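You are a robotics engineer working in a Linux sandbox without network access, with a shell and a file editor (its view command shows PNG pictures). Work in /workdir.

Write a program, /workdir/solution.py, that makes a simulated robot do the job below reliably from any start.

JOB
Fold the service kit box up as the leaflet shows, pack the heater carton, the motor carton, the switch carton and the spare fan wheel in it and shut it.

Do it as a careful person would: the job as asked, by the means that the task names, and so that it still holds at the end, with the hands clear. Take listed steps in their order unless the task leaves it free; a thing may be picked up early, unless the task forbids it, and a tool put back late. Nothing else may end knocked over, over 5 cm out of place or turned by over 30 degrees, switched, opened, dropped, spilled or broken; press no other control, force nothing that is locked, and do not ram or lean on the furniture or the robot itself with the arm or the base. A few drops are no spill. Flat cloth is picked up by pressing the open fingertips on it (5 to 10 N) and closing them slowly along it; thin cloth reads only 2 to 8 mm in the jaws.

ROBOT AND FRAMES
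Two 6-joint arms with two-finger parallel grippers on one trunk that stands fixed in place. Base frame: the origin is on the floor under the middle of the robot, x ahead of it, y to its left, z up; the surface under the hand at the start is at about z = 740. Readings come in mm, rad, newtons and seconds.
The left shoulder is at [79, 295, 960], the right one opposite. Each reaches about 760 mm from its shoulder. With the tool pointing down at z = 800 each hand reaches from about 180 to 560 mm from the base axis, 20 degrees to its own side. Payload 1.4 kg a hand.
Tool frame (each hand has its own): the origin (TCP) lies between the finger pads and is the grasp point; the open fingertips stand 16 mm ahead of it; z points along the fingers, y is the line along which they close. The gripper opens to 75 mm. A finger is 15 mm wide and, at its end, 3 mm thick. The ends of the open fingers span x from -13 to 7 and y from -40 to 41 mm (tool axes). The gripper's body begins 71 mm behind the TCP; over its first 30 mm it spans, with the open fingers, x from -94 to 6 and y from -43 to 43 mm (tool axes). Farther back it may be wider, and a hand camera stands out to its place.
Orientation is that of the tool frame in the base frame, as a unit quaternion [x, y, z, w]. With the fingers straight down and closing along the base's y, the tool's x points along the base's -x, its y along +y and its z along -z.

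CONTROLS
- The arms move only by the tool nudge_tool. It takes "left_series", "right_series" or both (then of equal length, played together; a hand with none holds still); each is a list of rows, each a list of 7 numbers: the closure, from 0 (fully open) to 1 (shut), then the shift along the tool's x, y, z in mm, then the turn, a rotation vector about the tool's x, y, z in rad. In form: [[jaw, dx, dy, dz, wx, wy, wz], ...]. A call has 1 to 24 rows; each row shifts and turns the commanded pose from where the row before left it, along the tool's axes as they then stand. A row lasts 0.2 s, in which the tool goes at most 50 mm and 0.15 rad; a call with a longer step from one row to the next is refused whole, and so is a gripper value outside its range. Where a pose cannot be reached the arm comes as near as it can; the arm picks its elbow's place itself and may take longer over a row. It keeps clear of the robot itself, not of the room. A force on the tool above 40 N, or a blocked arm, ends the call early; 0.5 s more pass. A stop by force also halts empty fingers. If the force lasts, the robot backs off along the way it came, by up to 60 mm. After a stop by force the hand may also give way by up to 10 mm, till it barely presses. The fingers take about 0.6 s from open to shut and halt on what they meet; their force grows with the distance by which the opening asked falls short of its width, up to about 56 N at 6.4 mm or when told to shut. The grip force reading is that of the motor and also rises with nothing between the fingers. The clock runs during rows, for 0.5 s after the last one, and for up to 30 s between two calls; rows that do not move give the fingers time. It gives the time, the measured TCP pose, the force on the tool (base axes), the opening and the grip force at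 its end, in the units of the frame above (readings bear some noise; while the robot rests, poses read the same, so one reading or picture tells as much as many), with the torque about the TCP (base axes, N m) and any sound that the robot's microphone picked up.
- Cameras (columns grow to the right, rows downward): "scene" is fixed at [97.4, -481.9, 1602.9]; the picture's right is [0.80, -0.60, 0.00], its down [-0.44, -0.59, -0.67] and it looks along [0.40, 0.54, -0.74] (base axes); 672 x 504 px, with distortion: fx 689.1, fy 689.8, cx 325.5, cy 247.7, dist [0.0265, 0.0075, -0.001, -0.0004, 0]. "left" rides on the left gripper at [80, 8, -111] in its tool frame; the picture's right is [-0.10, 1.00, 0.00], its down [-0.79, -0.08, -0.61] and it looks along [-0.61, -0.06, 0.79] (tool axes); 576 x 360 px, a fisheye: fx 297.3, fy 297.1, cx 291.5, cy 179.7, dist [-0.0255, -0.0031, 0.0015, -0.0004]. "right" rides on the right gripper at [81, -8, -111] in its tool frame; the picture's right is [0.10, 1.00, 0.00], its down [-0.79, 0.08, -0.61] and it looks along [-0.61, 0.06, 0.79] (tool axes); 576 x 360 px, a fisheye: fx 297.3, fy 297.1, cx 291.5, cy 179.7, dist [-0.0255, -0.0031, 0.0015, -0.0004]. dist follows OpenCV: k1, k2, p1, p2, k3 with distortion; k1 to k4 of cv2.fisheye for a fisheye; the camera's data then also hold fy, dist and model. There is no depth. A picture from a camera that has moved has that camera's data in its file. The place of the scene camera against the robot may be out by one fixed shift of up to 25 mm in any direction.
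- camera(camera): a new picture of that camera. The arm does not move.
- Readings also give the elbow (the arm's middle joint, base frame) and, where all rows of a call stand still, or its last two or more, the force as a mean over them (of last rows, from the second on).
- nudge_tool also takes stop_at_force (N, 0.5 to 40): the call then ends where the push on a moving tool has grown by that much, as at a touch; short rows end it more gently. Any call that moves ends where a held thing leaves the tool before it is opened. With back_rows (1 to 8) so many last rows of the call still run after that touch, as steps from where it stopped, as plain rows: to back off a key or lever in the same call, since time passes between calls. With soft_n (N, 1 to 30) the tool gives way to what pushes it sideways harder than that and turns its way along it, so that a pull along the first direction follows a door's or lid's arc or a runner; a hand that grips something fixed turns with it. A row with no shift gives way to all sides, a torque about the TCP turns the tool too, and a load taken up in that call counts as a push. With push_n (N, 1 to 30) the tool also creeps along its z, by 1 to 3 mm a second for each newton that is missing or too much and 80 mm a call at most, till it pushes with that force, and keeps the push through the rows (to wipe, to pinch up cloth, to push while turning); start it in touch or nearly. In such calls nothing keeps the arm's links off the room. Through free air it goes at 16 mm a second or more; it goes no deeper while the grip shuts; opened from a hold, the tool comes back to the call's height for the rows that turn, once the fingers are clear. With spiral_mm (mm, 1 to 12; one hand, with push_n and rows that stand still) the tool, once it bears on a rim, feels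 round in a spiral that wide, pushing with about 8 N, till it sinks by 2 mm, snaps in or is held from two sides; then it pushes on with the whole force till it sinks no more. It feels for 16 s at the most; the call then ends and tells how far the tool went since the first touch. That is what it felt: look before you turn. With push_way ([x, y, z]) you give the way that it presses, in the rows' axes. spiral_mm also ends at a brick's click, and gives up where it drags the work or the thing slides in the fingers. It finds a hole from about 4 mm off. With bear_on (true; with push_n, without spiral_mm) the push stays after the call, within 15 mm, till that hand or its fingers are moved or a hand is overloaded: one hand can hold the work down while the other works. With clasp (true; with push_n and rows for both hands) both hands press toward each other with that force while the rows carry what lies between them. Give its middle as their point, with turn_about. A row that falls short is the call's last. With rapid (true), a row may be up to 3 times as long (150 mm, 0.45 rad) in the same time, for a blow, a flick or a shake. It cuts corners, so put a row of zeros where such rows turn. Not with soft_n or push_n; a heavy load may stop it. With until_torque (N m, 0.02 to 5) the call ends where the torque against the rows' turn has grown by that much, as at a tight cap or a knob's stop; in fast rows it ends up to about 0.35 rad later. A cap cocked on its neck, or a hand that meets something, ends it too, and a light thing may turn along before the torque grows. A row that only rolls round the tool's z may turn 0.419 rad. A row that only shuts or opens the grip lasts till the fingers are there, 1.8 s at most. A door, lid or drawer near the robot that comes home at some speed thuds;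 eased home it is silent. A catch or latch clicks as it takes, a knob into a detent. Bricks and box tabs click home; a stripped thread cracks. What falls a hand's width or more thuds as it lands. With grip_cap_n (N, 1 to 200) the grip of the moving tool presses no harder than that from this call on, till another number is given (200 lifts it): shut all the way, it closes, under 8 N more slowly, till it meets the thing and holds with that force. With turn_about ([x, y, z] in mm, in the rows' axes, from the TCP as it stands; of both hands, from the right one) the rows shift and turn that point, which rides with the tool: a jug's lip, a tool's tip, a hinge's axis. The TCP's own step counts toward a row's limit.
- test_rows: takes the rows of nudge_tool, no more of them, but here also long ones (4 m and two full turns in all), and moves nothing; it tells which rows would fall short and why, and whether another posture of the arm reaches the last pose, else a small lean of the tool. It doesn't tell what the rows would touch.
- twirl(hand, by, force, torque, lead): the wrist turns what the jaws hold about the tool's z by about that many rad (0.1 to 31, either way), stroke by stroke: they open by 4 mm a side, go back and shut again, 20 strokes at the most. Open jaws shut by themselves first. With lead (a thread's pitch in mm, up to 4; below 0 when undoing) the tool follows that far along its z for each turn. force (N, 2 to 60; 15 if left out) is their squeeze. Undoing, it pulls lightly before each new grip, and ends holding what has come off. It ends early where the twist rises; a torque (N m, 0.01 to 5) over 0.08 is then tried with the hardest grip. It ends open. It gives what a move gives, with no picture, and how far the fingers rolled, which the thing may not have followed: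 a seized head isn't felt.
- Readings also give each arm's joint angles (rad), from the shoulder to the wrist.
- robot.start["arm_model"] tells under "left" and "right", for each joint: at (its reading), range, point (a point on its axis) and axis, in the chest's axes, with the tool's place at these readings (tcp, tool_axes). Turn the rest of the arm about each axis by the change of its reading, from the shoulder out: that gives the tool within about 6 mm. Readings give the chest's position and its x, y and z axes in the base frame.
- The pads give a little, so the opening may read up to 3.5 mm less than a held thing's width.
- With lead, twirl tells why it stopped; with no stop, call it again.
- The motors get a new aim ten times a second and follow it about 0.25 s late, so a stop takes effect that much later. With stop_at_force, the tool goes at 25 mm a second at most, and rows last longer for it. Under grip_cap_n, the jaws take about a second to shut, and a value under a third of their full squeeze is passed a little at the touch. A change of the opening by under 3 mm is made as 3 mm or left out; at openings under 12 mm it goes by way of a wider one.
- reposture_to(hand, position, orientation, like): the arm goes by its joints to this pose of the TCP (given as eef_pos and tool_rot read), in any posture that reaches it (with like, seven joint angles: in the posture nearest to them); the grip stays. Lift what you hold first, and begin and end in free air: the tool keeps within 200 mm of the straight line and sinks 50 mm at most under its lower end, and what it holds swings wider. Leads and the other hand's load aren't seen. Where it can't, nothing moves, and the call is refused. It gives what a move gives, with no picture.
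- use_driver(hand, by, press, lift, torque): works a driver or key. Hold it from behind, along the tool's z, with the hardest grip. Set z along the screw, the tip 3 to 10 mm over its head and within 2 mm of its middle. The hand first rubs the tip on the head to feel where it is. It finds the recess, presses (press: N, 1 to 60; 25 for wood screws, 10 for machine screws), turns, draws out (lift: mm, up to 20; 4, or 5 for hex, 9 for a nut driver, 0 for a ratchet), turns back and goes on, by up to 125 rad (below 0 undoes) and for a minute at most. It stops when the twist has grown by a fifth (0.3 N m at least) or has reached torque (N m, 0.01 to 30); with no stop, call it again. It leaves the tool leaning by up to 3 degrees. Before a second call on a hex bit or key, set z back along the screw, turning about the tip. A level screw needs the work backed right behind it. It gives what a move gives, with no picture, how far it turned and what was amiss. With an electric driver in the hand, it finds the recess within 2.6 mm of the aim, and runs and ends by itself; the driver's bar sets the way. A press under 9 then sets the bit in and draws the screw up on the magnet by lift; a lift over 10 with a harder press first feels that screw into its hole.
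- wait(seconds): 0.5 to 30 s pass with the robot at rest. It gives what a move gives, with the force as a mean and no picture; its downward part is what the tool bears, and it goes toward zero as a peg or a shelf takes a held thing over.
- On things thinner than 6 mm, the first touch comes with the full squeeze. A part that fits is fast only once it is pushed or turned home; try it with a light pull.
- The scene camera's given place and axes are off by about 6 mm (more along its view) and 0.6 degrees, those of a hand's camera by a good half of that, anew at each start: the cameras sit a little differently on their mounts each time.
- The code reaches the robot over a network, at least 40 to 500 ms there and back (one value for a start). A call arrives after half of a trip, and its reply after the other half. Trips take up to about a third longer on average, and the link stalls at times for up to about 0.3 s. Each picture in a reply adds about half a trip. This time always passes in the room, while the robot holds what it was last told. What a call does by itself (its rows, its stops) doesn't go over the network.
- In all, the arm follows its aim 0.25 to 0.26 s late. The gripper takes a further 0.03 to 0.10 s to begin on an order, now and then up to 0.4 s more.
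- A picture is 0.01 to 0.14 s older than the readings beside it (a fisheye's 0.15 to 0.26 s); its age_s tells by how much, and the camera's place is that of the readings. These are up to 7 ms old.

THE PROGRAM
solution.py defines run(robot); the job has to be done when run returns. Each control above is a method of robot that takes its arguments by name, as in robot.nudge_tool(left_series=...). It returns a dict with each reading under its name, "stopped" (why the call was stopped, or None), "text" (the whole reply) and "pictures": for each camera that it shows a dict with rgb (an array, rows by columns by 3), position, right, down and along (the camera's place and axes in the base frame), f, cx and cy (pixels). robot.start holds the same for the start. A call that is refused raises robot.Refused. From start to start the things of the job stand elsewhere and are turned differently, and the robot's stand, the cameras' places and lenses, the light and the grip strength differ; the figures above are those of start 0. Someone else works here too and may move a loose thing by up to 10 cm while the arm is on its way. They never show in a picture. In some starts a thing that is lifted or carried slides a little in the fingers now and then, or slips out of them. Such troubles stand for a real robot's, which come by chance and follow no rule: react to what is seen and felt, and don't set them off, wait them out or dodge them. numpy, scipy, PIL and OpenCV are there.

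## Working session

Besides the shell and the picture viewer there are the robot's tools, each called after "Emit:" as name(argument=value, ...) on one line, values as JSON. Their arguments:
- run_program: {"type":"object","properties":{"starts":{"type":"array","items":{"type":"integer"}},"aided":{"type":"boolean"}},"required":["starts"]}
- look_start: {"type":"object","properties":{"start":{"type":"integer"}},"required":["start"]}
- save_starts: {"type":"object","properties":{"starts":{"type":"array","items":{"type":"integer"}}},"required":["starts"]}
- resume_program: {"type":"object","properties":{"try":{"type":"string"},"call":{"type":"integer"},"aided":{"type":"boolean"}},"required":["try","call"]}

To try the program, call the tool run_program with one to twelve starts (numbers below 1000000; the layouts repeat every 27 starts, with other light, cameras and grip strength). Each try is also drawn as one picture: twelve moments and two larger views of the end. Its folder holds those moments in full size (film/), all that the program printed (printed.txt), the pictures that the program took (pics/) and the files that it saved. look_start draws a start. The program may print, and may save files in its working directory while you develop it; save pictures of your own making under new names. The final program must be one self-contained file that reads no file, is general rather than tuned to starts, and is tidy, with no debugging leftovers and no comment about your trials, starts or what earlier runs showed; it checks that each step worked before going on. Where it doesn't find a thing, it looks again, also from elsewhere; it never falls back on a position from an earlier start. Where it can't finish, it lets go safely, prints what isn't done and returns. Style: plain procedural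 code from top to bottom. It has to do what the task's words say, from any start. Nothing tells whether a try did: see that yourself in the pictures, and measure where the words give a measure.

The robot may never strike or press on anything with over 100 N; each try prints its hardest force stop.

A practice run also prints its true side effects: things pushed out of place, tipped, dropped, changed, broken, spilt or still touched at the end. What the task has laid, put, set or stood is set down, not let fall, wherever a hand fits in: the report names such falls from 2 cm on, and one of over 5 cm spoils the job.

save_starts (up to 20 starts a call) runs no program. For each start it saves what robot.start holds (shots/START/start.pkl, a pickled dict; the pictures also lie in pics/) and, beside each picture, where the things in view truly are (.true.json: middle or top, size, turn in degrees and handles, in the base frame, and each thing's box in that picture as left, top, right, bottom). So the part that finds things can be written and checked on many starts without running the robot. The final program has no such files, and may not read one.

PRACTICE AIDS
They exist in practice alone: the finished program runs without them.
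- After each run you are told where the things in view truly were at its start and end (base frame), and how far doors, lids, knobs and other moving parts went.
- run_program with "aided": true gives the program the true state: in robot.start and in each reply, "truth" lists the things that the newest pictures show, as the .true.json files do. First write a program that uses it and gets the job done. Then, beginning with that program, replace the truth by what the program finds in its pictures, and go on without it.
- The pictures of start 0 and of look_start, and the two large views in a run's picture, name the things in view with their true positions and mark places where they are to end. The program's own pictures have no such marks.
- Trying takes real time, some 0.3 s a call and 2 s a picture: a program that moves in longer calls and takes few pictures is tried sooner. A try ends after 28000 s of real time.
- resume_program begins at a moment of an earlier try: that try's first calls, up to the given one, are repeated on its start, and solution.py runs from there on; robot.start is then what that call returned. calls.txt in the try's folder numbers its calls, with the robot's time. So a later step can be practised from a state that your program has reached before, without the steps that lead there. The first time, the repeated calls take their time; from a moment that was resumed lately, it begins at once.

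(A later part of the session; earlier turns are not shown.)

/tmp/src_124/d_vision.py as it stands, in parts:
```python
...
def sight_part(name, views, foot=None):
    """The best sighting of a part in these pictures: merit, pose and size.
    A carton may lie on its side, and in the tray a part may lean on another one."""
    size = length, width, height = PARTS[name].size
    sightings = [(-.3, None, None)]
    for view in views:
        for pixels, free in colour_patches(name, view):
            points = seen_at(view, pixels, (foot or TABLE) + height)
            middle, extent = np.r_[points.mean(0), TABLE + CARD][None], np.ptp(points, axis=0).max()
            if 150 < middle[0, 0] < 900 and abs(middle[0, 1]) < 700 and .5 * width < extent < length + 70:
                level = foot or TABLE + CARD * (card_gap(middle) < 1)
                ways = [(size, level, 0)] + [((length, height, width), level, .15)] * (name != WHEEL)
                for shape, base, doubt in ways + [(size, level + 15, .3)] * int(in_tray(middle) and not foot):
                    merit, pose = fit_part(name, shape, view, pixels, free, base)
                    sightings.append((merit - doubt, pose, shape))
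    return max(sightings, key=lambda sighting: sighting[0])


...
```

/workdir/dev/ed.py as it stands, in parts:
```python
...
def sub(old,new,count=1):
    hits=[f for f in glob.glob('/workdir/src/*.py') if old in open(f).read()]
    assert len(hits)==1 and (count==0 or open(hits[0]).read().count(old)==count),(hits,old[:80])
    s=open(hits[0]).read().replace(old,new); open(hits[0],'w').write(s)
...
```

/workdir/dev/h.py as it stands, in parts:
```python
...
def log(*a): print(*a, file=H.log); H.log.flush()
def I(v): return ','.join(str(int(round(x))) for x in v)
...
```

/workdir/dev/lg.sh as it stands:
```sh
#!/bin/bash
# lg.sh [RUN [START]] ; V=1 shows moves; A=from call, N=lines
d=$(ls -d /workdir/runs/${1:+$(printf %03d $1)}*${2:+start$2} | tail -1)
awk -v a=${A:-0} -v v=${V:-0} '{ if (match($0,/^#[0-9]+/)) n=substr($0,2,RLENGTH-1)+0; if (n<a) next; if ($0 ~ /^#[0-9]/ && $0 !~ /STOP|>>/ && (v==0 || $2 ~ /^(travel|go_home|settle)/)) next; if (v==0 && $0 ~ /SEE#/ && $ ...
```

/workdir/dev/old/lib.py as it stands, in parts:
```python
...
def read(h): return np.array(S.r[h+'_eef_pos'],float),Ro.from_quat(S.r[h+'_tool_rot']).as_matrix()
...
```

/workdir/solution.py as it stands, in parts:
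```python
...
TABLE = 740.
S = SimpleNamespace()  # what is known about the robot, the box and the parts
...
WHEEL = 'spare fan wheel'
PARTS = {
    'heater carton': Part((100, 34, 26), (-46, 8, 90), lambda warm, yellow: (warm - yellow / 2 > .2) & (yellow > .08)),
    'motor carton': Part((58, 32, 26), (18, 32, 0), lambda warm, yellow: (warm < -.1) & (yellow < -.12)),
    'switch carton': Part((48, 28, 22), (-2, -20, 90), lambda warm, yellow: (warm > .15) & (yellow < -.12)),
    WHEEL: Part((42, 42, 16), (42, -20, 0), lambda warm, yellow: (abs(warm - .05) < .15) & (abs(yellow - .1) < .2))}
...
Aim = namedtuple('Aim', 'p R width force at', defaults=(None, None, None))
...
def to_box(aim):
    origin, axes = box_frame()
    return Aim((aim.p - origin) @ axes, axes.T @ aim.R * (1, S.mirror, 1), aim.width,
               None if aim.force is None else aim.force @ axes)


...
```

```bash
cd /workdir; cat dev/h.py | head -120; for r in runs/125_* runs/122_*; do echo $r $(ls $r | grep state | tr '\n' ' '); done; dev/lg.sh 125 110 | tail -30
```

```text
# ================================================================ development harness
import pickle, sys, time
H = SimpleNamespace(n=0, truth={}, off=np.zeros(2), shown={}, bx='', data=[], views=[], step=0)
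def log(*a): print(*a, file=H.log); H.log.flush()
def I(v): return ','.join(str(int(round(x))) for x in v)
def tname(n):
    e = {'near': 'right' if S.mirror > 0 else 'left', 'far': 'left' if S.mirror > 0 else 'right'}
    w = n.split()
    if w[0] in e: return e[w[0]] + ' ' + ' '.join(w[1:]).replace('wing', 'lid wing')
    return {'front': 'front wall', 'top': 'wall top', 'inner': 'inner wall', 'back': 'back wall', 'lid': 'lid', 'flap': 'lid flap', 'floor': '?'}[n]
def sn(n): return ''.join(w[0] for w in n.split()).upper() if ' ' in n else n
def tangles(): return {n: H.truth[tname(n)]['now'] for n in PANELS if tname(n) in H.truth}
def tpose():
    b = H.truth.get('service kit box')
    return b and np.array([*(b['centre'][:2] + H.off), wrap(b['yaw'] + 90)])
def tpart(n):
    t = H.truth.get(n)
    return t and np.array([*(t['centre'][:2] + H.off), t['foot_top_z'][0], t['yaw']])
def keep(r):
    if r.get('truth') is not None:
        H.fresh = {t['name'].replace('service kit box ', ''): t for t in r['truth']}; H.truth.update(H.fresh)
def where():
    f = sys._getframe(2); out = []
    while f:
        n = f.f_code.co_name
        if n not in ('move', 'go', 'follow', 'trace', 'creep', '<genexpr>', 'set_jaws', 'call', '<lambda>', 'insist', 'fold_to', 'attempt', 'work_on_box', 'logged', 'run', '<module>', 'h_call', 'h_see_box', 'h_see_part') and f.f_code.co_filename == __file__: out.append(f'{n}:{f.f_lineno}' if not out else n)
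        f = f.f_back
    return '<'.join(out[:2])
_call = call
def h_call(control, **kw):
    r = _call(control, **kw); H.n += 1; keep(r)
    if control == 'test_rows':
        if 'fall short' in r['text']: log('   no:', r['text'][:110].replace('\n', ' '))
    elif control == 'wait': pass
    elif control != 'camera':
        hs = ''
        for h in HANDS:
            if h + '_series' in kw:
                a = actual(h); ax = box_frame()[1]
                hs += f" {h[0]}:{I(to_box(a).p)} e{I((a.p - S.aim[h].p) @ ax)} F{I(r[h + '_force'] @ ax)} o{opening(h):.0f} g{r[h + '_finger_force']:.0f}"
        ex = [l for l in r['text'].split('\n') if not l.startswith(('time_s', 'left_', 'right_', 'chest', 'left joints allow', 'right joints allow', 'stopped in row', 'stops so far'))]
        ch = ''
        if H.aided:
            T = tangles(); ch = ' '.join(f'{sn(n)}={v:.0f}' for n, v in T.items() if abs(v - H.shown.get(n, 0)) > 1.5); H.shown.update({n: v for n, v in T.items() if abs(v - H.shown.get(n, 0)) > 1.5})
        log(f"#{H.n} {where()}{hs} | {ch}" + (f" STOP {r['stopped'][:150]}" if r['stopped'] else '') + ''.join(' >> ' + l[:150] for l in ex))
        if FILM and any(w in where() for w in FILM): r2 = _call('camera', camera='scene'); H.n += 1; keep(r2)
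    else: H.views.append((H.n, r['pictures'][kw['camera']]))
    return r
call = h_call
def pack_views(views): return [(v.hand, v.q, v.n, v.lens, v.jpg) for v in views]
_snap = snap
def snap(hand):
    v = _snap(hand); v.n = H.n; v.jpg = cv2.imencode('.png', H.views.pop()[1]['rgb'])[1]; return v
def record(kind, views, **more):
    H.data.append(dict(kind=kind, n=H.n, where=where(), views=pack_views(views), state={k: ({h: tuple(m) for h, m in S.mount.items()} if k == 'mount' else pickle.loads(pickle.dumps(getattr(S, k, None)))) for k in ('pose', 'angles', 'mirror', 'errors', 'mount', 'parts', 'carried', 'latched')},
                       tpose=tpose() if H.aided else None, tangles=tangles() if H.aided else None, tparts={n: tpart(n) for n in PARTS} if H.aided else None, **more))
    with open('data.pkl', 'ab') as f: pickle.dump(H.data.pop(), f)
_see_box = see_box
def h_see_box(views, unsure=()):
    record('box', views, unsure=list(unsure)); old = dict(S.angles); t0 = time.process_time()
    cams = _see_box(views, unsure)
    msg = ''
    if H.aided:
        T = tangles(); tp = tpose()
        if SEE:
            d = np.r_[S.pose[:2] - tp[:2], wrap(S.pose[2] - tp[2])]; bad = ' '.join(f'{sn(n)}={S.angles[n]:.0f}/{v:.0f}' for n, v in T.items() if abs(S.angles[n] - v) > 5)
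            msg = f' err {np.round(d, 1).tolist()} {bad}' + (' BAD' if abs(d).max() > 4 or any(abs(S.angles[n] - v) > 10 for n, v in T.items()) else '')
        if SEE < 2: S.pose = tp; S.angles.update(T)
    log(f"   SEE#{H.n} {where()} {I(S.pose)}", ' '.join(f'{sn(n)}={v:.0f}' for n, v in S.angles.items() if abs(v - old[n]) > 3 or n in unsure and len(unsure) < 6) + msg + (' tip ' + I((cams[0].p - cams[0].R @ S.mount[views[0].hand].R.T @ S.mount[views[0].hand].p - actual(views[0].hand).p) @ box_frame()[1]) if len(views) == 1 else ''))
    return cams
see_box = h_see_box
_see_part = see_part
def h_see_part(name, views):
    record('part', views, name=name); ok = None; msg = ''
    if SEE or not H.aided: ok = _see_part(name, views)
    if H.aided and tpart(name) is not None:
        t = tpart(name)
        if ok and SEE: msg = f'err {np.round(np.r_[S.parts[name][:3] - t[:3], wrap(S.parts[name][3] - t[3], 180)], 1).tolist()}'
        elif SEE: msg = 'BAD'
        if SEE < 2: S.parts[name] = t; ok = True
    log('   PART', name, ok and I(S.parts[name]), ok and I(to_box(Aim(S.parts[name][:3], np.eye(3))).p), msg)
    return ok
see_part = h_see_part
_calibrate = calibrate
def calibrate():
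    log('   blank', I(S.pose)); _calibrate()
    if H.aided: H.off = np.zeros(2); H.off = (S.pose - tpose())[:2]
    log('   CAL', np.round(S.pose, 1), 'off', np.round(H.off, 1), H.aided and tpose()[2], *[f'{I(np.degrees(S.errors[h][:6]) * 10)}/{I(S.errors[h][6:])}' for h in HANDS])
_fit_blank = fit_blank
def fit_blank(view, poses):
    record('blank', [view], poses=poses); f = _fit_blank(view, poses); log('   fit', view.hand, round(f[0]), I(f[2])); return f
_choose, _with_hold = choose, with_hold
def describe(o): return f'{o.hand} {o.score:.2f} ' + ' '.join(str(x) for x in (o.shape if isinstance(o.shape, tuple) else ()) if not isinstance(x, (np.ndarray, tuple))) + f' z{I(100 * to_box(o.aims[1]).R[:, 2])} x{I(100 * to_box(o.aims[1]).R[:, 0])}'
def choose(options, skip=0):
    o = _choose(options, skip); log('   OPT', where(), describe(o), len(options)); return o
def with_hold(options, spots, skip=0):
    o = _with_hold(options, spots, skip); log('   OPT', where(), describe(o), len(options), 'hold', I(to_box(S.aim[other(o.hand)]).p[:2])); return o
_insist = insist
def insist(task, done, act, tries=4, anyway=False):
    def logged(k):
        dump(f'c{H.n}'); log(f'=== {task} try {k} (call {H.n}, step {H.step})')
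        try: act(k)
        except Trouble as t:
            log('   TROUBLE', t)
            if HALT: raise RuntimeError('halt')
            raise
    _insist(task, done, logged, tries, anyway)
def dump(name):
    d = {k: v for k, v in vars(S).items() if k not in ('robot', 'reply', 'first_views')}
    d = {k: ({h: tuple(a) for h, a in v.items()} if k in ('aim', 'mount') else v) for k, v in d.items()}
    pickle.dump((d, H.n, H.off, H.step, H.truth, pack_views(getattr(S, 'first_views', []))), open(f'state_{name}.pkl', 'wb'))
def unpack_view(hand, q, n, lens, png):
    v = as_view(hand, q, dict(zip(('f', 'fy', 'cx', 'cy', 'dist'), lens), rgb=cv2.imdecode(png, 1))); v.n, v.jpg = n, png; return v
_print = print
def run(robot):
    H.log = open('log.txt', 'w'); H.aided = robot.start.get('truth') is not None; keep(robot.start)
    if STATE:
        import base64
runs/125_start110 state_c0.pkl state_c114.pkl state_c150.pkl state_c167.pkl state_c201.pkl state_c234.pkl state_c255.pkl state_c305.pkl state_c331.pkl state_c357.pkl state_c384.pkl state_c411.pkl state_c438.pkl state_c465.pkl state_c487.pkl state_c509.pkl state_c556.pkl state_c581.pkl state_c606.pkl state_c65.pkl state_c89.pkl
runs/125_start115 state_c0.pkl state_c113.pkl state_c129.pkl state_c160.pkl state_c177.pkl state_c211.pkl state_c235.pkl state_c277.pkl state_c319.pkl state_c345.pkl state_c389.pkl state_c416.pkl state_c443.pkl state_c470.pkl state_c492.pkl state_c514.pkl state_c564.pkl state_c581.pkl state_c647.pkl state_c65.pkl state_c672.pkl state_c700.pkl state_c89.pkl
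runs/125_start116 state_c0.pkl state_c114.pkl state_c144.pkl state_c161.pkl state_c195.pkl state_c219.pkl state_c254.pkl state_c280.pkl state_c306.pkl state_c333.pkl state_c360.pkl state_c387.pkl state_c414.pkl state_c436.pkl state_c458.pkl state_c510.pkl state_c553.pkl state_c578.pkl state_c66.pkl state_c90.pkl
runs/125_start123 state_c0.pkl state_c112.pkl state_c146.pkl state_c170.pkl state_c211.pkl state_c237.pkl state_c263.pkl state_c290.pkl state_c317.pkl state_c344.pkl state_c371.pkl state_c393.pkl state_c415.pkl state_c472.pkl state_c497.pkl state_c522.pkl state_c65.pkl state_c95.pkl
runs/125_start126 state_c0.pkl state_c105.pkl state_c123.pkl state_c148.pkl state_c185.pkl state_c202.pkl state_c236.pkl state_c260.pkl state_c295.pkl state_c321.pkl state_c347.pkl state_c374.pkl state_c418.pkl state_c445.pkl state_c472.pkl state_c494.pkl state_c516.pkl state_c561.pkl state_c586.pkl state_c611.pkl state_c66.pkl state_c90.pkl
runs/125_start134 state_c0.pkl state_c113.pkl state_c137.pkl state_c160.pkl state_c190.pkl state_c207.pkl state_c241.pkl state_c265.pkl state_c313.pkl state_c339.pkl state_c365.pkl state_c392.pkl state_c419.pkl state_c446.pkl state_c473.pkl state_c495.pkl state_c517.pkl state_c567.pkl state_c584.pkl state_c65.pkl state_c677.pkl state_c702.pkl state_c727.pkl state_c89.pkl
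runs/122_start22
=== fold the near front ear try 0 (call 411, step 4)
   OPT push<fold_ear left -0.03  z21,16,-97 x65,71,25 11 hold 0,93
   SEE#418 look<push 380,31,-81 top=14 NS=69 NBE=85 FBE=87 err [-5.8, -0.1, -0.3] top=14/0 inner=25/33 BAD tip 1,1,-2
   SEE#438 review 383,32,-81 inner=21 NS=62 NFE=85 FBE=83 err [-2.7, 1.2, 0.3] top=12/0 inner=21/33 BAD
=== fold the far front ear try 0 (call 438, step 4)
   OPT push<fold_ear left 0.30  z0,0,-100 x42,91,0 45 hold 0,93
   SEE#445 look<push 385,32,-81  err [-0.6, 1.5, -0.2] top=13/0 inner=22/33 BAD tip 1,0,-1
   SEE#465 review 384,31,-81 FS=69 FFE=86 err [-1.9, 0.6, 0.4] top=12/0 inner=19/33 BAD
=== fold the near side try 0 (call 465, step 4)
   OPT push<nudge_side left 0.20  z0,0,-100 x49,-87,0 19 hold 0,93
   SEE#472 look<push 385,32,-81  err [-0.8, 0.9, 0.1] top=12/0 inner=20/33 BAD tip 0,-1,-1
   SEE#487 review 384,31,-81 NS=78 err [-1.8, -0.8, 0.3] top=12/0 inner=19/33 BAD
=== fold the far side try 0 (call 487, step 4)
   OPT push<nudge_side left 0.24  z-17,12,-98 x95,27,-13 46 hold 0,93
   SEE#494 look<push 388,30,-81  err [2.5, -1.5, 0.1] top=14/0 inner=19/33 BAD tip 1,1,3
   SEE#509 review 383,32,-81 FS=83 err [-2, -0.2, 0.4] top=13/0 inner=18/33 BAD
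##### step 5 fold the front wall (call 509) t=1017
=== lock the front wall try 0 (call 509, step 5)
   OPT roll_front_wall<fold_front_wall left 0.20  z28,68,-68 x96,-19,19 1 hold 0,45
   SEE#516 look<roll_front_wall 385,33,-81  err [-0.3, 0.9, 0.4] top=13/0 inner=19/33 BAD tip 1,1,0
#536 roll_front_wall<fold_front_wall l:62,-64,30 e4,1,13 F-4,3,4 o13 g3 | top=63 inner=108 NS=88 FS=88 STOP stopped in row 11 (left hand): the held th
#542 roll_front_wall<fold_front_wall l:64,-69,19 e6,-4,2 F0,0,29 o13 g0 | top=88 inner=92 >> heard: click, click
   SEE#556 review 384,32,-81  err [-3.2, 0.6, 0.3] 
=== fold the near back ear try 0 (call 556, step 5)
   OPT push<fold_ear right 0.15  z-33,-24,-91 x47,-88,6 86 hold -45,-35
   SEE#581 review 384,33,-81 NS=90 NBE=95 err [-3.2, 0.9, 0.3] 
=== fold the far back ear try 0 (call 581, step 5)
   OPT push<fold_ear right 0.22  z11,-24,-97 x23,-94,25 67 hold 45,-35
   SEE#606 review 384,32,-81 FS=90 FBE=94 err [-3.2, 0.4, 0.3] 
##### END 606 t=1223
```

```bash
cd /workdir; cat > /tmp/e.py <<'EOF'
exec(open('/workdir/dev/ed.py').read())
sub('''and in the tray a part may lean on another one."""
    size = length, width, height = PARTS[name].size
''','''and in the tray a part may lean or lie on another one."""
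    size = length, width, height = PARTS[name].size
    stacked = [(size, S.parts[name][2], 0)] if name in S.parts and S.parts[name][2] > TABLE + 20 else []
''')
sub("ways = [(size, level, 0)] + [((length, height, width), level, .15)] * (name != WHEEL)","ways = stacked + [(size, level, 0)] + [((length, height, width), level, .15)] * (name != WHEEL)")
EOF
python3 /tmp/e.py; sed -n 405,432p src/d_vision.py; sed -n 120,160p dev/h.py
cat > dev/x_stack.py <<'EOF'
_free_places = free_places
def free_places(name, tried):
    if name != WHEEL: return _free_places(name, tried)
    places = [p for p in _free_places(name, 9) if p[2] > TABLE + 20]
    log('   STACK', [I(to_box(Aim(p[:3], np.eye(3))).p) for p in places])
    return places
EOF
dev/mk.sh "SEE=2;HALT=0;UNTIL=99;FILM=()" "" "" dev/x_stack.py; tail -8 solution.py; awk 'length>120' src/*.py
```

```text
    starts = [np.r_[middle + shift * size[0] * turn(UP, angle)[:2, 0], foot, angle] for shift in (0, -.25, .25)
              for angle in ([0] if name == WHEEL else heading + np.arange(0, 180, 45))]
    pose = fitted(max((fitted(start, (10, 4), 1.) for start in starts), key=merit), (tolerance, tolerance / 2), 2.5)
    return merit(pose), np.r_[pose[:2], foot, pose[3]]


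def sight_part(name, views, foot=None):
    """The best sighting of a part in these pictures: merit, pose and size.
    A carton may lie on its side, and in the tray a part may lean or lie on another one."""
    size = length, width, height = PARTS[name].size
    stacked = [(size, S.parts[name][2], 0)] if name in S.parts and S.parts[name][2] > TABLE + 20 else []
    sightings = [(-.3, None, None)]
    for view in views:
        for pixels, free in colour_patches(name, view):
            points = seen_at(view, pixels, (foot or TABLE) + height)
            middle, extent = np.r_[points.mean(0), TABLE + CARD][None], np.ptp(points, axis=0).max()
            if 150 < middle[0, 0] < 900 and abs(middle[0, 1]) < 700 and .5 * width < extent < length + 70:
                level = foot or TABLE + CARD * (card_gap(middle) < 1)
                ways = stacked + [(size, level, 0)] + [((length, height, width), level, .15)] * (name != WHEEL)
                for shape, base, doubt in ways + [(size, level + 15, .3)] * int(in_tray(middle) and not foot):
                    merit, pose = fit_part(name, shape, view, pixels, free, base)
                    sightings.append((merit - doubt, pose, shape))
    return max(sightings, key=lambda sighting: sighting[0])


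def see_part(name, views):
    """Note where a part lies, or forget it if the pictures do not show it. A fainter sight will do in its old place."""
    merit, pose, size = sight_part(name, views)
        import base64
        d, H.n, H.off, H.step, H.truth, fv = pickle.loads(base64.b64decode(STATE)); vars(S).update(d); S.robot, S.reply = robot, robot.start; S.place = d.get('place'); S.creased = d.get('creased', {}); S.trust = d.get('trust', 2); S.edges = d.get('edges', (-600, 420)); S.sightings = d.get('sightings', [1]); S.usual_errors = d.get('usual_errors', dict(S.errors)); S.sizes = d.get('sizes') or {n: p.size for n, p in PARTS.items()}
        S.aim = {h: Aim(*a) for h, a in S.aim.items()}; S.mount = {h: Aim(*a) for h, a in S.mount.items()}; S.first_views = [unpack_view(*v) for v in fv]
    else: begin(robot)
    try:
        if 'prepare' in globals(): prepare()
        if 'experiment' in globals(): return experiment()
        for H.step in range(H.step, min(UNTIL, len(STEPS))):
            dump(f'c{H.n}'); log(f'##### step {H.step} {STEPS[H.step][0]} (call {H.n}) t={S.reply["time_s"]:.0f}')
            STEPS[H.step][1]()
        H.step += 1; dump(f'c{H.n}'); log('##### END', H.n, f't={S.reply["time_s"]:.0f}')
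        if UNTIL > 10: call('wait', seconds=20); review(['back', 'lid'])
    except (Trouble, GiveUp, RuntimeError) as e: log('##### FAILED', repr(e)); call('camera', camera='scene')
    except Exception:
        import traceback; log(traceback.format_exc()[-1200:])
    except Exception:
        import traceback; log(traceback.format_exc()[-1200:])
_free_places = free_places
def free_places(name, tried):
    if name != WHEEL: return _free_places(name, tried)
    places = [p for p in _free_places(name, 9) if p[2] > TABLE + 20]
    log('   STACK', [I(to_box(Aim(p[:3], np.eye(3))).p) for p in places])
    return places
```

Emit:
run_program(starts=[157,136,138,145,147,151], aided=true)

```text
start 157: the program ran to its end; ended at 1892 s after 1046 calls; force stops 0; side effects: none; picture: runs/127_start157/film.png
truly, at the start (base frame, mm): service kit box middle [442.0, -182.0, 741.0], turned -14.0 degrees; heater carton middle [449.0, 270.0, 753.0], turned -89.0 degrees; service kit box inside top [442.0, -180.0, 743.0], turned -14.0 degrees; motor carton middle [654.0, 211.0, 753.0], turned -115.0 degrees; switch carton middle [509.0, -365.0, 751.0], turned 104.0 degrees; spare fan wheel middle [591.0, -410.0, 748.0], turned -56.0 degrees; yellow banded nozzle middle [320.0, -700.0, 763.0], turned -90.0 degrees; blue banded nozzle middle [395.0, -740.0, 767.0], turned -90.0 degrees; red banded nozzle middle [320.0, -780.0, 767.0], turned -90.0 degrees; service kit box left lid wing middle [390.0, 22.0, 741.0], turned to 0.0 degrees (shut 90.0, open 0.0); service kit box left back ear middle [357.0, -64.0, 741.0], turned to 0.0 degrees (shut 90.0, open 0.0); green banded nozzle middle [395.0, -830.0, 770.0], turned -90.0 degrees; service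 kit box lid middle [487.0, -5.0, 741.0], turned to -0.0 degrees (shut 90.0, open 0.0); service kit box left side middle [334.0, -154.0, 741.0], turned to -0.0 degrees (shut 90.0, open 0.0); white banded nozzle middle [320.0, -860.0, 770.0], turned -90.0 degrees; service kit box lid flap middle [508.0, 76.0, 741.0], turned to 0.0 degrees (shut 90.0, open 0.0)
truly, at the end (base frame, mm): service kit box middle [400.0, -60.0, 741.0], turned 2.0 degrees; service kit box inside top [400.0, -58.0, 743.0], turned 2.0 degrees; service kit box wall top middle [403.0, -126.0, 791.0], turned to 84.0 degrees (shut 90.0, open 0.0); service kit box front wall middle [403.0, -129.0, 766.0], turned to 89.4 degrees (shut 90.0, open 0.0); service kit box inner wall middle [403.0, -122.0, 767.0], turned to 95.1 degrees (shut 90.0, open 0.0); service kit box lid flap middle [403.0, -118.0, 764.0], turned to 84.4 degrees (shut 90.0, open 0.0); service kit box left side middle [314.0, -64.0, 766.0], turned to 89.7 degrees (shut 90.0, open 0.0); service kit box left lid wing middle [321.0, -58.0, 769.0], turned to 98.8 degrees (shut 90.0, open 0.0); service kit box lid middle [400.0, -53.0, 787.0], turned to 95.3 degrees (shut 90.0, open 0.0); service kit box right side middle [487.0, -56.0, 766.0], turned to 89.8 degrees (shut 90.0, open 0.0); service kit box back wall middle [397.0, 10.0, 766.0], turned to 87.7 degrees (shut 90.0, open 0.0)
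truly, parts that move: service kit box left lid wing turns from 90 (shut) to 0 (open) degrees: 0 at the start, 0 to 172 on the way, 98.8 at the end; service kit box left back ear turns from 90 (shut) to 0 (open) degrees: 0 at the start, -0.9 to 172 on the way, 89.5 at the end; service kit box lid turns from 90 (shut) to 0 (open) degrees: -0 at the start, -1.9 to 95.3 on the way, 95.3 at the end; service kit box left side turns from 90 (shut) to 0 (open) degrees: -0 at the start, -0 to 124.5 on the way, 89.7 at the end; service kit box lid flap turns from 90 (shut) to 0 (open) degrees: 0 at the start, 0 to 111.6 on the way, 84.4 at the end; service kit box left front ear turns from 90 (shut) to 0 (open) degrees: -0 at the start, -1 to 155.1 on the way, 89.6 at the end; service kit box wall top turns from 90 (shut) to 0 (open) degrees: -0 at the start, -0.3 to 89.6 on the way, 84 at the end; service kit box inner wall turns from 90 (shut) to 0 (open) degrees: 0 at the start, 0 to 124.8 on the way, 95.1 at the end
Could not move the switch carton out of the way this time: stopped in row 14 (right hand): the held thing left the tool; the commanded pose is now the measured one

start 136: the program ran to its end; ended at 2196 s after 1073 calls; force stops 1, the hardest at 40 N; side effects: none; picture: runs/127_start136/film.png
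truly, at the start (base frame, mm): service kit box middle [511.0, 88.0, 741.0], turned 179.0 degrees; heater carton middle [481.0, 478.0, 753.0], turned 80.0 degrees; service kit box inside top [511.0, 86.0, 743.0], turned 179.0 degrees; motor carton middle [572.0, 407.0, 753.0], turned -8.0 degrees; switch carton middle [534.0, -333.0, 751.0], turned 137.0 degrees; spare fan wheel middle [454.0, -291.0, 748.0], turned 149.0 degrees; service kit box right lid wing middle [406.0, -95.0, 741.0], turned to 0.0 degrees (shut 90.0, open 0.0); service kit box right front ear middle [402.0, 185.0, 741.0], turned to -0.0 degrees (shut 90.0, open 0.0); service kit box right back ear middle [397.0, -3.0, 741.0], turned to 0.0 degrees (shut 90.0, open 0.0); service kit box right side middle [400.0, 90.0, 741.0], turned to -0.0 degrees (shut 90.0, open 0.0); service kit box lid middle [506.0, -95.0, 741.0], turned to -0.0 degrees (shut 90.0, open 0.0); service kit box wall top middle [514.0, 209.0, 741.0], turned to -0.0 degrees (shut 90.0, open 0.0); service kit box inner wall middle [514.0, 237.0, 741.0], turned to 0.0 degrees (shut 90.0, open 0.0); service kit box front wall middle [513.0, 181.0, 741.0], turned to -0.0 degrees (shut 90.0, open 0.0); service kit box lid flap middle [504.0, -178.0, 741.0], turned to 0.0 degrees (shut 90.0, open 0.0); service kit box back wall middle [508.0, -6.0, 741.0], turned to -0.0 degrees (shut 90.0, open 0.0)
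truly, at the end (base frame, mm): service kit box wall top middle [407.0, 121.0, 791.0], turned to 84.8 degrees (shut 90.0, open 0.0); service kit box front wall middle [407.0, 125.0, 766.0], turned to 89.4 degrees (shut 90.0, open 0.0); service kit box inner wall middle [406.0, 118.0, 767.0], turned to 94.3 degrees (shut 90.0, open 0.0); service kit box right side middle [317.0, 60.0, 766.0], turned to 89.7 degrees (shut 90.0, open 0.0); service kit box right lid wing middle [324.0, 55.0, 769.0], turned to 98.1 degrees (shut 90.0, open 0.0); service kit box lid middle [403.0, 48.0, 788.0], turned to 94.8 degrees (shut 90.0, open 0.0); yellow banded nozzle middle [370.0, -550.0, 763.0], turned -90.0 degrees; service kit box back wall middle [400.0, -15.0, 766.0], turned to 87.6 degrees (shut 90.0, open 0.0); service kit box left side middle [490.0, 51.0, 766.0], turned to 89.7 degrees (shut 90.0, open 0.0); blue banded nozzle middle [445.0, -590.0, 767.0], turned -90.0 degrees; red banded nozzle middle [370.0, -630.0, 767.0], turned -90.0 degrees; green banded nozzle middle [445.0, -680.0, 770.0], turned -90.0 degrees
truly, parts that move: service kit box right lid wing turns from 90 (shut) to 0 (open) degrees: 0 at the start, 0 to 172 on the way, 98.1 at the end; service kit box right front ear turns from 90 (shut) to 0 (open) degrees: -0 at the start, -0.8 to 153.7 on the way, 89.6 at the end; service kit box right back ear turns from 90 (shut) to 0 (open) degrees: 0 at the start, -0.7 to 172 on the way, 89.5 at the end; service kit box right side turns from 90 (shut) to 0 (open) degrees: -0 at the start, -0 to 122.7 on the way, 89.7 at the end; service kit box lid turns from 90 (shut) to 0 (open) degrees: -0 at the start, -1.8 to 94.8 on the way, 94.8 at the end;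 service kit box wall top turns from 90 (shut) to 0 (open) degrees: -0 at the start, -0.4 to 89.9 on the way, 84.8 at the end; service kit box inner wall turns from 90 (shut) to 0 (open) degrees: 0 at the start, 0 to 130 on the way, 94.3 at the end; service kit box front wall turns from 90 (shut) to 0 (open) degrees: -0 at the start, -0.4 to 93 on the way, 89.4 at the end
Could not fold the far side this time: stopped in row 11 (left hand): the force on the tool passed its limit at 40 N (the readings are from after the stop); the commanded pose is now the measured one
Could not lock the front wall this time: the inner wall did not come down
Could not pack the heater carton this time: the heater carton has been moved

start 138: the program ran to its end; ended at 1888 s after 1020 calls; force stops 0; side effects: none; picture: runs/127_start138/film.png
truly, at the start (base frame, mm): service kit box middle [475.0, -21.0, 741.0], turned -168.0 degrees; heater carton middle [529.0, 262.0, 753.0], turned 134.0 degrees; service kit box inside top [475.0, -23.0, 743.0], turned -168.0 degrees; motor carton middle [389.0, 259.0, 753.0], turned 144.0 degrees; switch carton middle [357.0, -325.0, 751.0], turned -134.0 degrees; spare fan wheel middle [568.0, -410.0, 748.0], turned 53.0 degrees; service kit box right front ear middle [346.0, 48.0, 741.0], turned to -0.0 degrees (shut 90.0, open 0.0); service kit box right back ear middle [386.0, -136.0, 741.0], turned to 0.0 degrees (shut 90.0, open 0.0); service kit box right lid wing middle [417.0, -223.0, 741.0], turned to 0.0 degrees (shut 90.0, open 0.0); service kit box wall top middle [449.0, 98.0, 741.0], turned to -0.0 degrees (shut 90.0, open 0.0); service kit box inner wall middle [443.0, 125.0, 741.0], turned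 to 0.0 degrees (shut 90.0, open 0.0); service kit box front wall middle [455.0, 71.0, 741.0], turned to -0.0 degrees (shut 90.0, open 0.0); service kit box right side middle [366.0, -45.0, 741.0], turned to -0.0 degrees (shut 90.0, open 0.0); service kit box back wall middle [495.0, -112.0, 741.0], turned to -0.0 degrees (shut 90.0, open 0.0); service kit box lid middle [514.0, -199.0, 741.0], turned to -0.0 degrees (shut 90.0, open 0.0); service kit box lid flap middle [532.0, -281.0, 741.0], turned to 0.0 degrees (shut 90.0, open 0.0)
truly, at the end (base frame, mm): service kit box wall top middle [405.0, 119.0, 791.0], turned to 82.8 degrees (shut 90.0, open 0.0); service kit box front wall middle [405.0, 122.0, 766.0], turned to 89.5 degrees (shut 90.0, open 0.0); service kit box inner wall middle [404.0, 115.0, 767.0], turned to 96.3 degrees (shut 90.0, open 0.0); service kit box right side middle [316.0, 55.0, 766.0], turned to 89.7 degrees (shut 90.0, open 0.0); service kit box right lid wing middle [324.0, 50.0, 769.0], turned to 99.1 degrees (shut 90.0, open 0.0); service kit box lid middle [403.0, 46.0, 787.0], turned to 95.3 degrees (shut 90.0, open 0.0); service kit box back wall middle [401.0, -17.0, 766.0], turned to 87.7 degrees (shut 90.0, open 0.0); service kit box left side middle [490.0, 51.0, 766.0], turned to 89.8 degrees (shut 90.0, open 0.0); yellow banded nozzle middle [370.0, -600.0, 763.0], turned -90.0 degrees; blue banded nozzle middle [445.0, -640.0, 767.0], turned -90.0 degrees; red banded nozzle middle [370.0, -680.0, 767.0], turned -90.0 degrees
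truly, parts that move: service kit box right front ear turns from 90 (shut) to 0 (open) degrees: -0 at the start, -1.2 to 154.8 on the way, 89.6 at the end; service kit box right back ear turns from 90 (shut) to 0 (open) degrees: 0 at the start, -1.2 to 172 on the way, 89.5 at the end; service kit box right lid wing turns from 90 (shut) to 0 (open) degrees: 0 at the start, 0 to 172 on the way, 99.1 at the end; service kit box wall top turns from 90 (shut) to 0 (open) degrees: -0 at the start, -0.3 to 87.7 on the way, 82.8 at the end; service kit box inner wall turns from 90 (shut) to 0 (open) degrees: 0 at the start, 0 to 130 on the way, 96.3 at the end; service kit box front wall turns from 90 (shut) to 0 (open) degrees: -0 at the start, -0.1 to 92.8 on the way, 89.5 at the end; service kit box right side turns from 90 (shut) to 0 (open) degrees: -0 at the start, -0 to 122 on the way, 89.7 at the end; service kit box back wall turns from 90 (shut) to 0 (open) degrees: -0 at the start, -1.9 to 90.7 on the way, 87.7 at the end
Could not lock the front wall this time: the inner wall did not come down

start 145: the program ran to its end; ended at 2043 s after 1133 calls; force stops 1, the hardest at 40 N; side effects: none; picture: runs/127_start145/film.png
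truly, at the start (base frame, mm): service kit box middle [454.0, -14.0, 741.0], turned -33.0 degrees; heater carton middle [425.0, 335.0, 753.0], turned -28.0 degrees; service kit box inside top [455.0, -13.0, 743.0], turned -33.0 degrees; motor carton middle [245.0, 333.0, 753.0], turned 87.0 degrees; switch carton middle [271.0, -198.0, 751.0], turned 157.0 degrees; spare fan wheel middle [480.0, -257.0, 748.0], turned -17.0 degrees; service kit box inner wall middle [374.0, -139.0, 741.0], turned to 0.0 degrees (shut 90.0, open 0.0); service kit box wall top middle [388.0, -116.0, 741.0], turned to -0.0 degrees (shut 90.0, open 0.0); service kit box left front ear middle [309.0, -34.0, 741.0], turned to -0.0 degrees (shut 90.0, open 0.0); service kit box front wall middle [403.0, -93.0, 741.0], turned to -0.0 degrees (shut 90.0, open 0.0); service kit box left side middle [361.0, 46.0, 741.0], turned to -0.0 degrees (shut 90.0, open 0.0); service kit box right front ear middle [496.0, -154.0, 741.0], turned to -0.0 degrees (shut 90.0, open 0.0); service kit box left back ear middle [411.0, 124.0, 741.0], turned to 0.0 degrees (shut 90.0, open 0.0); service kit box left lid wing middle [470.0, 196.0, 741.0], turned to 0.0 degrees (shut 90.0, open 0.0); service kit box right side middle [548.0, -74.0, 741.0], turned to -0.0 degrees (shut 90.0, open 0.0); service kit box back wall middle [505.0, 65.0, 741.0], turned to -0.0 degrees (shut 90.0, open 0.0)
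truly, at the end (base frame, mm): service kit box wall top middle [405.0, -125.0, 791.0], turned to 84.6 degrees (shut 90.0, open 0.0); service kit box front wall middle [405.0, -128.0, 766.0], turned to 89.4 degrees (shut 90.0, open 0.0); service kit box inner wall middle [405.0, -121.0, 767.0], turned to 94.6 degrees (shut 90.0, open 0.0); service kit box left side middle [316.0, -63.0, 766.0], turned to 89.7 degrees (shut 90.0, open 0.0); service kit box left lid wing middle [323.0, -57.0, 769.0], turned to 98.9 degrees (shut 90.0, open 0.0); service kit box lid middle [402.0, -52.0, 788.0], turned to 95.0 degrees (shut 90.0, open 0.0); yellow banded nozzle middle [270.0, -550.0, 763.0], turned -90.0 degrees; service kit box right side middle [489.0, -55.0, 766.0], turned to 89.7 degrees (shut 90.0, open 0.0); service kit box back wall middle [399.0, 11.0, 766.0], turned to 87.6 degrees (shut 90.0, open 0.0); blue banded nozzle middle [345.0, -590.0, 767.0], turned -90.0 degrees; red banded nozzle middle [270.0, -630.0, 767.0], turned -90.0 degrees; nozzle holder middle [480.0, -640.0, 754.0], turned -90.0 degrees; green banded nozzle middle [345.0, -680.0, 770.0], turned -90.0 degrees
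truly, parts that move: service kit box inner wall turns from 90 (shut) to 0 (open) degrees: 0 at the start, 0 to 123.6 on the way, 94.6 at the end; service kit box wall top turns from 90 (shut) to 0 (open) degrees: -0 at the start, -0.3 to 89.4 on the way, 84.6 at the end; service kit box left front ear turns from 90 (shut) to 0 (open) degrees: -0 at the start, -0.7 to 151.6 on the way, 89.6 at the end; service kit box front wall turns from 90 (shut) to 0 (open) degrees: -0 at the start, -0.4 to 91.2 on the way, 89.4 at the end; service kit box left side turns from 90 (shut) to 0 (open) degrees: -0 at the start, -0 to 127.2 on the way, 89.7 at the end; service kit box right front ear turns from 90 (shut) to 0 (open) degrees: -0 at the start, -2.8 to 158.2 on the way, 89.6 at the end; service kit box left back ear turns from 90 (shut) to 0 (open) degrees: 0 at the start, -0.7 to 172 on the way, 89.4 at the end; service kit box left lid wing turns from 90 (shut) to 0 (open) degrees: 0 at the start, 0 to 172 on the way, 98.9 at the end
Could not fold the far side this time: stopped in row 12 (right hand): the force on the tool passed its limit at 40 N (the readings are from after the stop); the commanded pose is now the measured one
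Could not pack the heater carton this time: stopped in row 4 (left hand): the held thing left the tool; the commanded pose is now the measured one
Could not pack the switch carton this time: the switch carton has been moved

start 147: the program ran to its end; ended at 1970 s after 975 calls; force stops 0; side effects: none; picture: runs/127_start147/film.png
truly, at the start (base frame, mm): service kit box middle [515.0, -73.0, 741.0], turned 38.0 degrees; heater carton middle [657.0, 289.0, 753.0], turned 54.0 degrees; service kit box inside top [513.0, -72.0, 743.0], turned 38.0 degrees; motor carton middle [633.0, 182.0, 753.0], turned -94.0 degrees; switch carton middle [472.0, -325.0, 751.0], turned 164.0 degrees; spare fan wheel middle [390.0, -333.0, 748.0], turned -94.0 degrees; service kit box left back ear middle [370.0, -69.0, 741.0], turned to 0.0 degrees (shut 90.0, open 0.0); service kit box left side middle [427.0, -142.0, 741.0], turned to -0.0 degrees (shut 90.0, open 0.0); service kit box left lid wing middle [321.0, 10.0, 741.0], turned to 0.0 degrees (shut 90.0, open 0.0); service kit box left front ear middle [486.0, -217.0, 741.0], turned to -0.0 degrees (shut 90.0, open 0.0); service kit box back wall middle [456.0, 0.0, 741.0], turned to -0.0 degrees (shut 90.0, open 0.0); service kit box lid middle [401.0, 70.0, 741.0], turned to -0.0 degrees (shut 90.0, open 0.0); service kit box front wall middle [573.0, -147.0, 741.0], turned to -0.0 degrees (shut 90.0, open 0.0); service kit box lid flap middle [349.0, 136.0, 741.0], turned to 0.0 degrees (shut 90.0, open 0.0); service kit box wall top middle [590.0, -169.0, 741.0], turned to -0.0 degrees (shut 90.0, open 0.0); service kit box inner wall middle [607.0, -190.0, 741.0], turned to 0.0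 degrees (shut 90.0, open 0.0)
truly, at the end (base frame, mm): service kit box wall top middle [404.0, -121.0, 791.0], turned to 85.7 degrees (shut 90.0, open 0.0); service kit box front wall middle [404.0, -124.0, 766.0], turned to 89.4 degrees (shut 90.0, open 0.0); service kit box inner wall middle [404.0, -117.0, 767.0], turned to 93.4 degrees (shut 90.0, open 0.0); service kit box left side middle [314.0, -59.0, 766.0], turned to 89.7 degrees (shut 90.0, open 0.0); service kit box left lid wing middle [322.0, -53.0, 769.0], turned to 99.6 degrees (shut 90.0, open 0.0); service kit box lid middle [401.0, -48.0, 788.0], turned to 94.9 degrees (shut 90.0, open 0.0); service kit box back wall middle [398.0, 15.0, 766.0], turned to 87.6 degrees (shut 90.0, open 0.0); service kit box right side middle [487.0, -51.0, 766.0], turned to 89.7 degrees (shut 90.0, open 0.0); yellow banded nozzle middle [320.0, -650.0, 763.0], turned -90.0 degrees; blue banded nozzle middle [395.0, -690.0, 767.0], turned -90.0 degrees
truly, parts that move: service kit box left back ear turns from 90 (shut) to 0 (open) degrees: 0 at the start, -0.8 to 172 on the way, 89.4 at the end; service kit box left side turns from 90 (shut) to 0 (open) degrees: -0 at the start, -0 to 126.7 on the way, 89.7 at the end; service kit box left lid wing turns from 90 (shut) to 0 (open) degrees: 0 at the start, 0 to 172 on the way, 99.6 at the end; service kit box left front ear turns from 90 (shut) to 0 (open) degrees: -0 at the start, -0.8 to 152.5 on the way, 89.6 at the end; service kit box back wall turns from 90 (shut) to 0 (open) degrees: -0 at the start, -3.1 to 90.7 on the way, 87.6 at the end; service kit box lid turns from 90 (shut) to 0 (open) degrees: -0 at the start, -1.8 to 95 on the way, 94.9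 at the end; service kit box front wall turns from 90 (shut) to 0 (open) degrees: -0 at the start, -0.4 to 91.5 on the way, 89.4 at the end; service kit box lid flap turns from 90 (shut) to 0 (open) degrees: 0 at the start, 0 to 120 on the way, 84.8 at the end

start 151: the program ran to its end; ended at 1996 s after 1036 calls; force stops 0; side effects: none; picture: runs/127_start151/film.png
truly, at the start (base frame, mm): service kit box middle [496.0, 13.0, 741.0], turned 10.0 degrees; heater carton middle [593.0, 374.0, 753.0], turned 65.0 degrees; service kit box inside top [496.0, 15.0, 743.0], turned 10.0 degrees; motor carton middle [462.0, 331.0, 753.0], turned 46.0 degrees; switch carton middle [407.0, -293.0, 751.0], turned -152.0 degrees; spare fan wheel middle [555.0, -395.0, 748.0], turned -96.0 degrees; service kit box left front ear middle [404.0, -100.0, 741.0], turned to -0.0 degrees (shut 90.0, open 0.0); service kit box left side middle [387.0, -7.0, 741.0], turned to -0.0 degrees (shut 90.0, open 0.0); service kit box left lid wing middle [365.0, 178.0, 741.0], turned to 0.0 degrees (shut 90.0, open 0.0); service kit box left back ear middle [371.0, 85.0, 741.0], turned to 0.0 degrees (shut 90.0, open 0.0); service kit box front wall middle [513.0, -79.0, 741.0], turned to -0.0 degrees (shut 90.0, open 0.0); service kit box lid middle [464.0, 193.0, 741.0], turned to -0.0 degrees (shut 90.0, open 0.0); service kit box wall top middle [518.0, -106.0, 741.0], turned to -0.0 degrees (shut 90.0, open 0.0); service kit box back wall middle [480.0, 106.0, 741.0], turned to -0.0 degrees (shut 90.0, open 0.0); service kit box inner wall middle [523.0, -133.0, 741.0], turned to 0.0 degrees (shut 90.0, open 0.0); service kit box lid flap middle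 [449.0, 275.0, 741.0], turned to 0.0 degrees (shut 90.0, open 0.0)
truly, at the end (base frame, mm): service kit box wall top middle [406.0, -118.0, 791.0], turned to 83.0 degrees (shut 90.0, open 0.0); service kit box front wall middle [406.0, -121.0, 766.0], turned to 89.5 degrees (shut 90.0, open 0.0); service kit box inner wall middle [406.0, -114.0, 767.0], turned to 96.1 degrees (shut 90.0, open 0.0); service kit box left side middle [318.0, -55.0, 766.0], turned to 89.7 degrees (shut 90.0, open 0.0); service kit box left lid wing middle [325.0, -49.0, 769.0], turned to 99.3 degrees (shut 90.0, open 0.0); service kit box lid middle [404.0, -45.0, 787.0], turned to 95.0 degrees (shut 90.0, open 0.0); service kit box back wall middle [402.0, 18.0, 766.0], turned to 87.6 degrees (shut 90.0, open 0.0); service kit box right side middle [491.0, -50.0, 766.0], turned to 89.7 degrees (shut 90.0, open 0.0); yellow banded nozzle middle [320.0, -600.0, 763.0], turned -90.0 degrees; blue banded nozzle middle [395.0, -640.0, 767.0], turned -90.0 degrees; red banded nozzle middle [320.0, -680.0, 767.0], turned -90.0 degrees
truly, parts that move: service kit box left front ear turns from 90 (shut) to 0 (open) degrees: -0 at the start, -0.7 to 151.4 on the way, 89.6 at the end; service kit box left side turns from 90 (shut) to 0 (open) degrees: -0 at the start, -0 to 120.8 on the way, 89.7 at the end; service kit box left lid wing turns from 90 (shut) to 0 (open) degrees: 0 at the start, 0 to 172 on the way, 99.3 at the end; service kit box left back ear turns from 90 (shut) to 0 (open) degrees: 0 at the start, -0.6 to 172 on the way, 89.4 at the end; service kit box front wall turns from 90 (shut) to 0 (open) degrees: -0 at the start, -0.2 to 93.2 on the way, 89.5 at the end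; service kit box lid turns from 90 (shut) to 0 (open) degrees: -0 at the start, -1.8 to 95.2 on the way, 95 at the end; service kit box wall top turns from 90 (shut) to 0 (open) degrees: -0 at the start, -0.3 to 89 on the way, 83 at the end; service kit box back wall turns from 90 (shut) to 0 (open) degrees: -0 at the start, -1.1 to 90.6 on the way, 87.6 at the end
Could not lock the front wall this time: the inner wall did not come down
```

```bash
cd /workdir; for s in 157 136 138 145 147 151; do echo "--- $s"; awk '/##### step 8/{f=1} /##### step 9/{f=0} f' runs/127_start$s/log.txt | grep -E "===|STACK|PART|TROUBLE" | cut -c1-140 | awk '/pack the spare/{g=1} g || /===/ || /PART/ && /,3 /' ; tail -2 runs/127_start$s/log.txt | cut -c1-150; done
```

```text
--- 157
=== pack the heater carton try 0 (call 825, step 8)
   PART heater carton 444,-50,743,92 -42,-4,3 err [2.6, -6.7, 0.0, -0.1]
=== pack the heater carton try 1 (call 854, step 8)
   PART heater carton 442,-40,743,92 -44,5,3 err [0.8, 3.5, 0.0, -0.0]
   PART heater carton 442,-39,743,92 -43,5,3 err [0.2, 4.2, 0.0, 0.1]
   PART heater carton 446,-36,743,93 -47,8,3 err [1.0, 3.3, 0.0, -0.1]
=== pack the motor carton try 0 (call 882, step 8)
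   PART motor carton 381,-19,743,1 18,29,3 err [1.3, -2.7, 0.0, -0.6]
=== pack the switch carton try 0 (call 911, step 8)
   PART switch carton 400,-59,743,273 0,-13,3 err [0.3, 10.0, 0.0, -0.0]
=== pack the spare fan wheel try 0 (call 940, step 8)
   STACK ['18,29,29', '0,-13,25']
   PART spare fan wheel 586,-409,740,0 -172,-371,0 err [-3.9, 1.1, 0.0, 56.2]
   PART spare fan wheel 585,-410,740,0 -171,-372,0 err [-4.9, 0.1, 0.0, 56.2]
   PART spare fan wheel False False BAD
=== pack the spare fan wheel try 1 (call 969, step 8)
   PART spare fan wheel 393,-5,743,2 4,42,3 err [14.0, 17.3, -26.0, 27.6]
##### END 1041 t=1868
   SEE#1046 review:901 401,-59,92 back=88 lid=89 err [2.5, 1.2, 0.1] lid=89/95 FBE=79/90 BAD
--- 136
=== pack the heater carton try 0 (call 883, step 8)
=== pack the heater carton try 1 (call 898, step 8)
   PART heater carton 446,35,743,-93 -46,7,3 err [0.1, -0.9, 0.0, -0.3]
=== pack the motor carton try 0 (call 927, step 8)
   PART motor carton 380,14,743,-183 18,32,3 err [3.2, -0.5, 0.0, -0.3]
=== pack the switch carton try 0 (call 956, step 8)
   PART switch carton 402,63,743,-93 -1,-19,3 err [-0.2, 0.7, 0.0, 0.1]
=== pack the spare fan wheel try 0 (call 985, step 8)
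   STACK ['18,32,29', '-1,-19,25']
   PART spare fan wheel 490,-402,740,0 -114,442,0 err [-0.5, 0.5, 0.0, 27.0]
   PART spare fan wheel 490,-402,740,0 -115,441,0 err [0.2, 0.7, 0.0, 27.0]
   PART spare fan wheel 379,13,769,-183 20,32,29 err [1.6, -0.9, 0.0, 26.0]
##### END 1068 t=2170
   SEE#1073 review:901 401,54,-93 back=88 lid=89 err [-1.0, -0.6, 0.2] lid=89/95
--- 138
=== pack the heater carton try 0 (call 845, step 8)
   PART heater carton 449,38,743,89 -46,6,3 err [0.3, -0.8, 0.0, -0.4]
=== pack the motor carton try 0 (call 873, step 8)
   PART motor carton 379,12,743,-182 21,32,3 err [-1.6, -1.9, 0.0, -0.5]
=== pack the switch carton try 0 (call 902, step 8)
   PART switch carton 402,63,743,89 0,-20,3 err [-0.2, -0.8, 0.0, -0.1]
=== pack the spare fan wheel try 0 (call 931, step 8)
   STACK ['21,32,29', '0,-20,25']
   PART spare fan wheel 566,-411,740,-2 -180,451,0 err [-2.3, -1.9, 0.0, -54.6]
   PART spare fan wheel 568,-407,740,-2 -181,447,0 err [-1.0, 1.5, 0.0, -54.6]
   PART spare fan wheel 376,13,769,59 23,33,29 err [-1.6, 0.2, 0.0, -57.0]
##### END 1015 t=1863
   SEE#1020 review:901 403,53,-91 back=88 lid=89 err [-0.6, -1.1, -0.4] lid=89/95 FBE=79/90 BAD
--- 145
=== pack the heater carton try 0 (call 875, step 8)
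=== pack the heater carton try 1 (call 896, step 8)
=== pack the heater carton try 2 (call 914, step 8)
   PART heater carton 446,-45,743,273 -41,1,3 err [1.7, -4.0, 0.0, -0.0]
=== pack the heater carton try 3 (call 943, step 8)
   PART heater carton 444,-40,743,273 -43,6,3 err [0.2, 1.4, 0.0, -0.1]
   PART heater carton 444,-36,743,273 -43,10,3 err [-0.3, 5.4, 0.0, 0.0]
   PART heater carton 449,-41,743,273 -45,4,3 err [1.5, -0.6, 0.0, -0.1]
=== pack the motor carton try 0 (call 972, step 8)
   PART motor carton 379,-18,743,2 21,32,3 err [-0.4, -0.9, 0.0, -0.5]
=== pack the switch carton try 0 (call 1001, step 8)
=== pack the switch carton try 1 (call 1016, step 8)
   PART switch carton 401,-66,743,93 3,-19,3 err [1.0, 3.2, 0.0, -0.3]
=== pack the spare fan wheel try 0 (call 1045, step 8)
   STACK ['-45,4,29', '21,32,29', '3,-19,25']
   PART spare fan wheel 543,-350,740,180 -127,-309,0 err [-0.5, 1.0, 0.0, 18.0]
   PART spare fan wheel 544,-351,740,180 -128,-310,0 err [0.2, -0.0, 0.0, 18.0]
   PART spare fan wheel 446,-44,769,393 -44,0,29 err [-0.2, 1.2, 0.0, 13.9]
##### END 1128 t=2018
   SEE#1133 review:901 402,-58,92 back=88 lid=89 err [1.0, 0.8, -0.9] lid=89/95 NBE=95/89 NW=79/99 BAD
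--- 147
=== pack the heater carton try 0 (call 802, step 8)
   PART heater carton 440,-42,743,272 -40,2,3 err [-0.7, 0.6, 0.0, -0.4]
=== pack the motor carton try 0 (call 831, step 8)
   PART motor carton 381,-17,743,3 18,29,3 err [-0.7, -3.6, 0.0, -0.3]
=== pack the switch carton try 0 (call 859, step 8)
   PART switch carton 393,-63,743,272 8,-18,3 err [1.0, 3.1, 0.0, 0.4]
=== pack the spare fan wheel try 0 (call 888, step 8)
   STACK ['-40,2,29', '18,29,29', '8,-18,25']
   PART spare fan wheel 391,-331,740,-9 21,-285,0 err [1.2, 2.0, 0.0, 85.1]
   PART spare fan wheel 391,-332,740,-9 20,-285,0 err [1.9, 1.3, 0.0, 85.1]
   PART spare fan wheel 437,-43,769,362 -37,1,29 err [-1.0, 2.8, 0.0, 86.0]
##### END 970 t=1944
   SEE#975 review:901 401,-55,93 back=88 lid=90 err [0.8, 0.4, -0.5] lid=90/95 NBE=97/89
--- 151
=== pack the heater carton try 0 (call 863, step 8)
   PART heater carton 446,-37,743,272 -42,5,3 err [1.6, 0.1, 0.0, 0.0]
=== pack the motor carton try 0 (call 892, step 8)
   PART motor carton 388,-12,743,2 13,33,3 err [9.6, 0.6, 0.0, -0.4]
=== pack the switch carton try 0 (call 921, step 8)
   PART switch carton 399,-63,743,272 4,-19,3 err [0.8, 2.5, 0.0, 0.1]
=== pack the spare fan wheel try 0 (call 949, step 8)
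   STACK ['-42,5,29', '13,33,29', '4,-19,25']
   PART spare fan wheel 555,-396,740,4 -142,-357,0 err [1.1, 1.5, 0.0, -80.3]
   PART spare fan wheel 556,-393,740,4 -143,-354,0 err [1.8, 4.2, 0.0, -80.3]
   PART spare fan wheel 440,-37,769,422 -37,5,29 err [-0.1, 2.3, 0.0, -79.7]
##### END 1031 t=1970
   SEE#1036 review:901 405,-54,91 back=88 lid=90 err [1.4, 0.6, -0.8] lid=90/95
```

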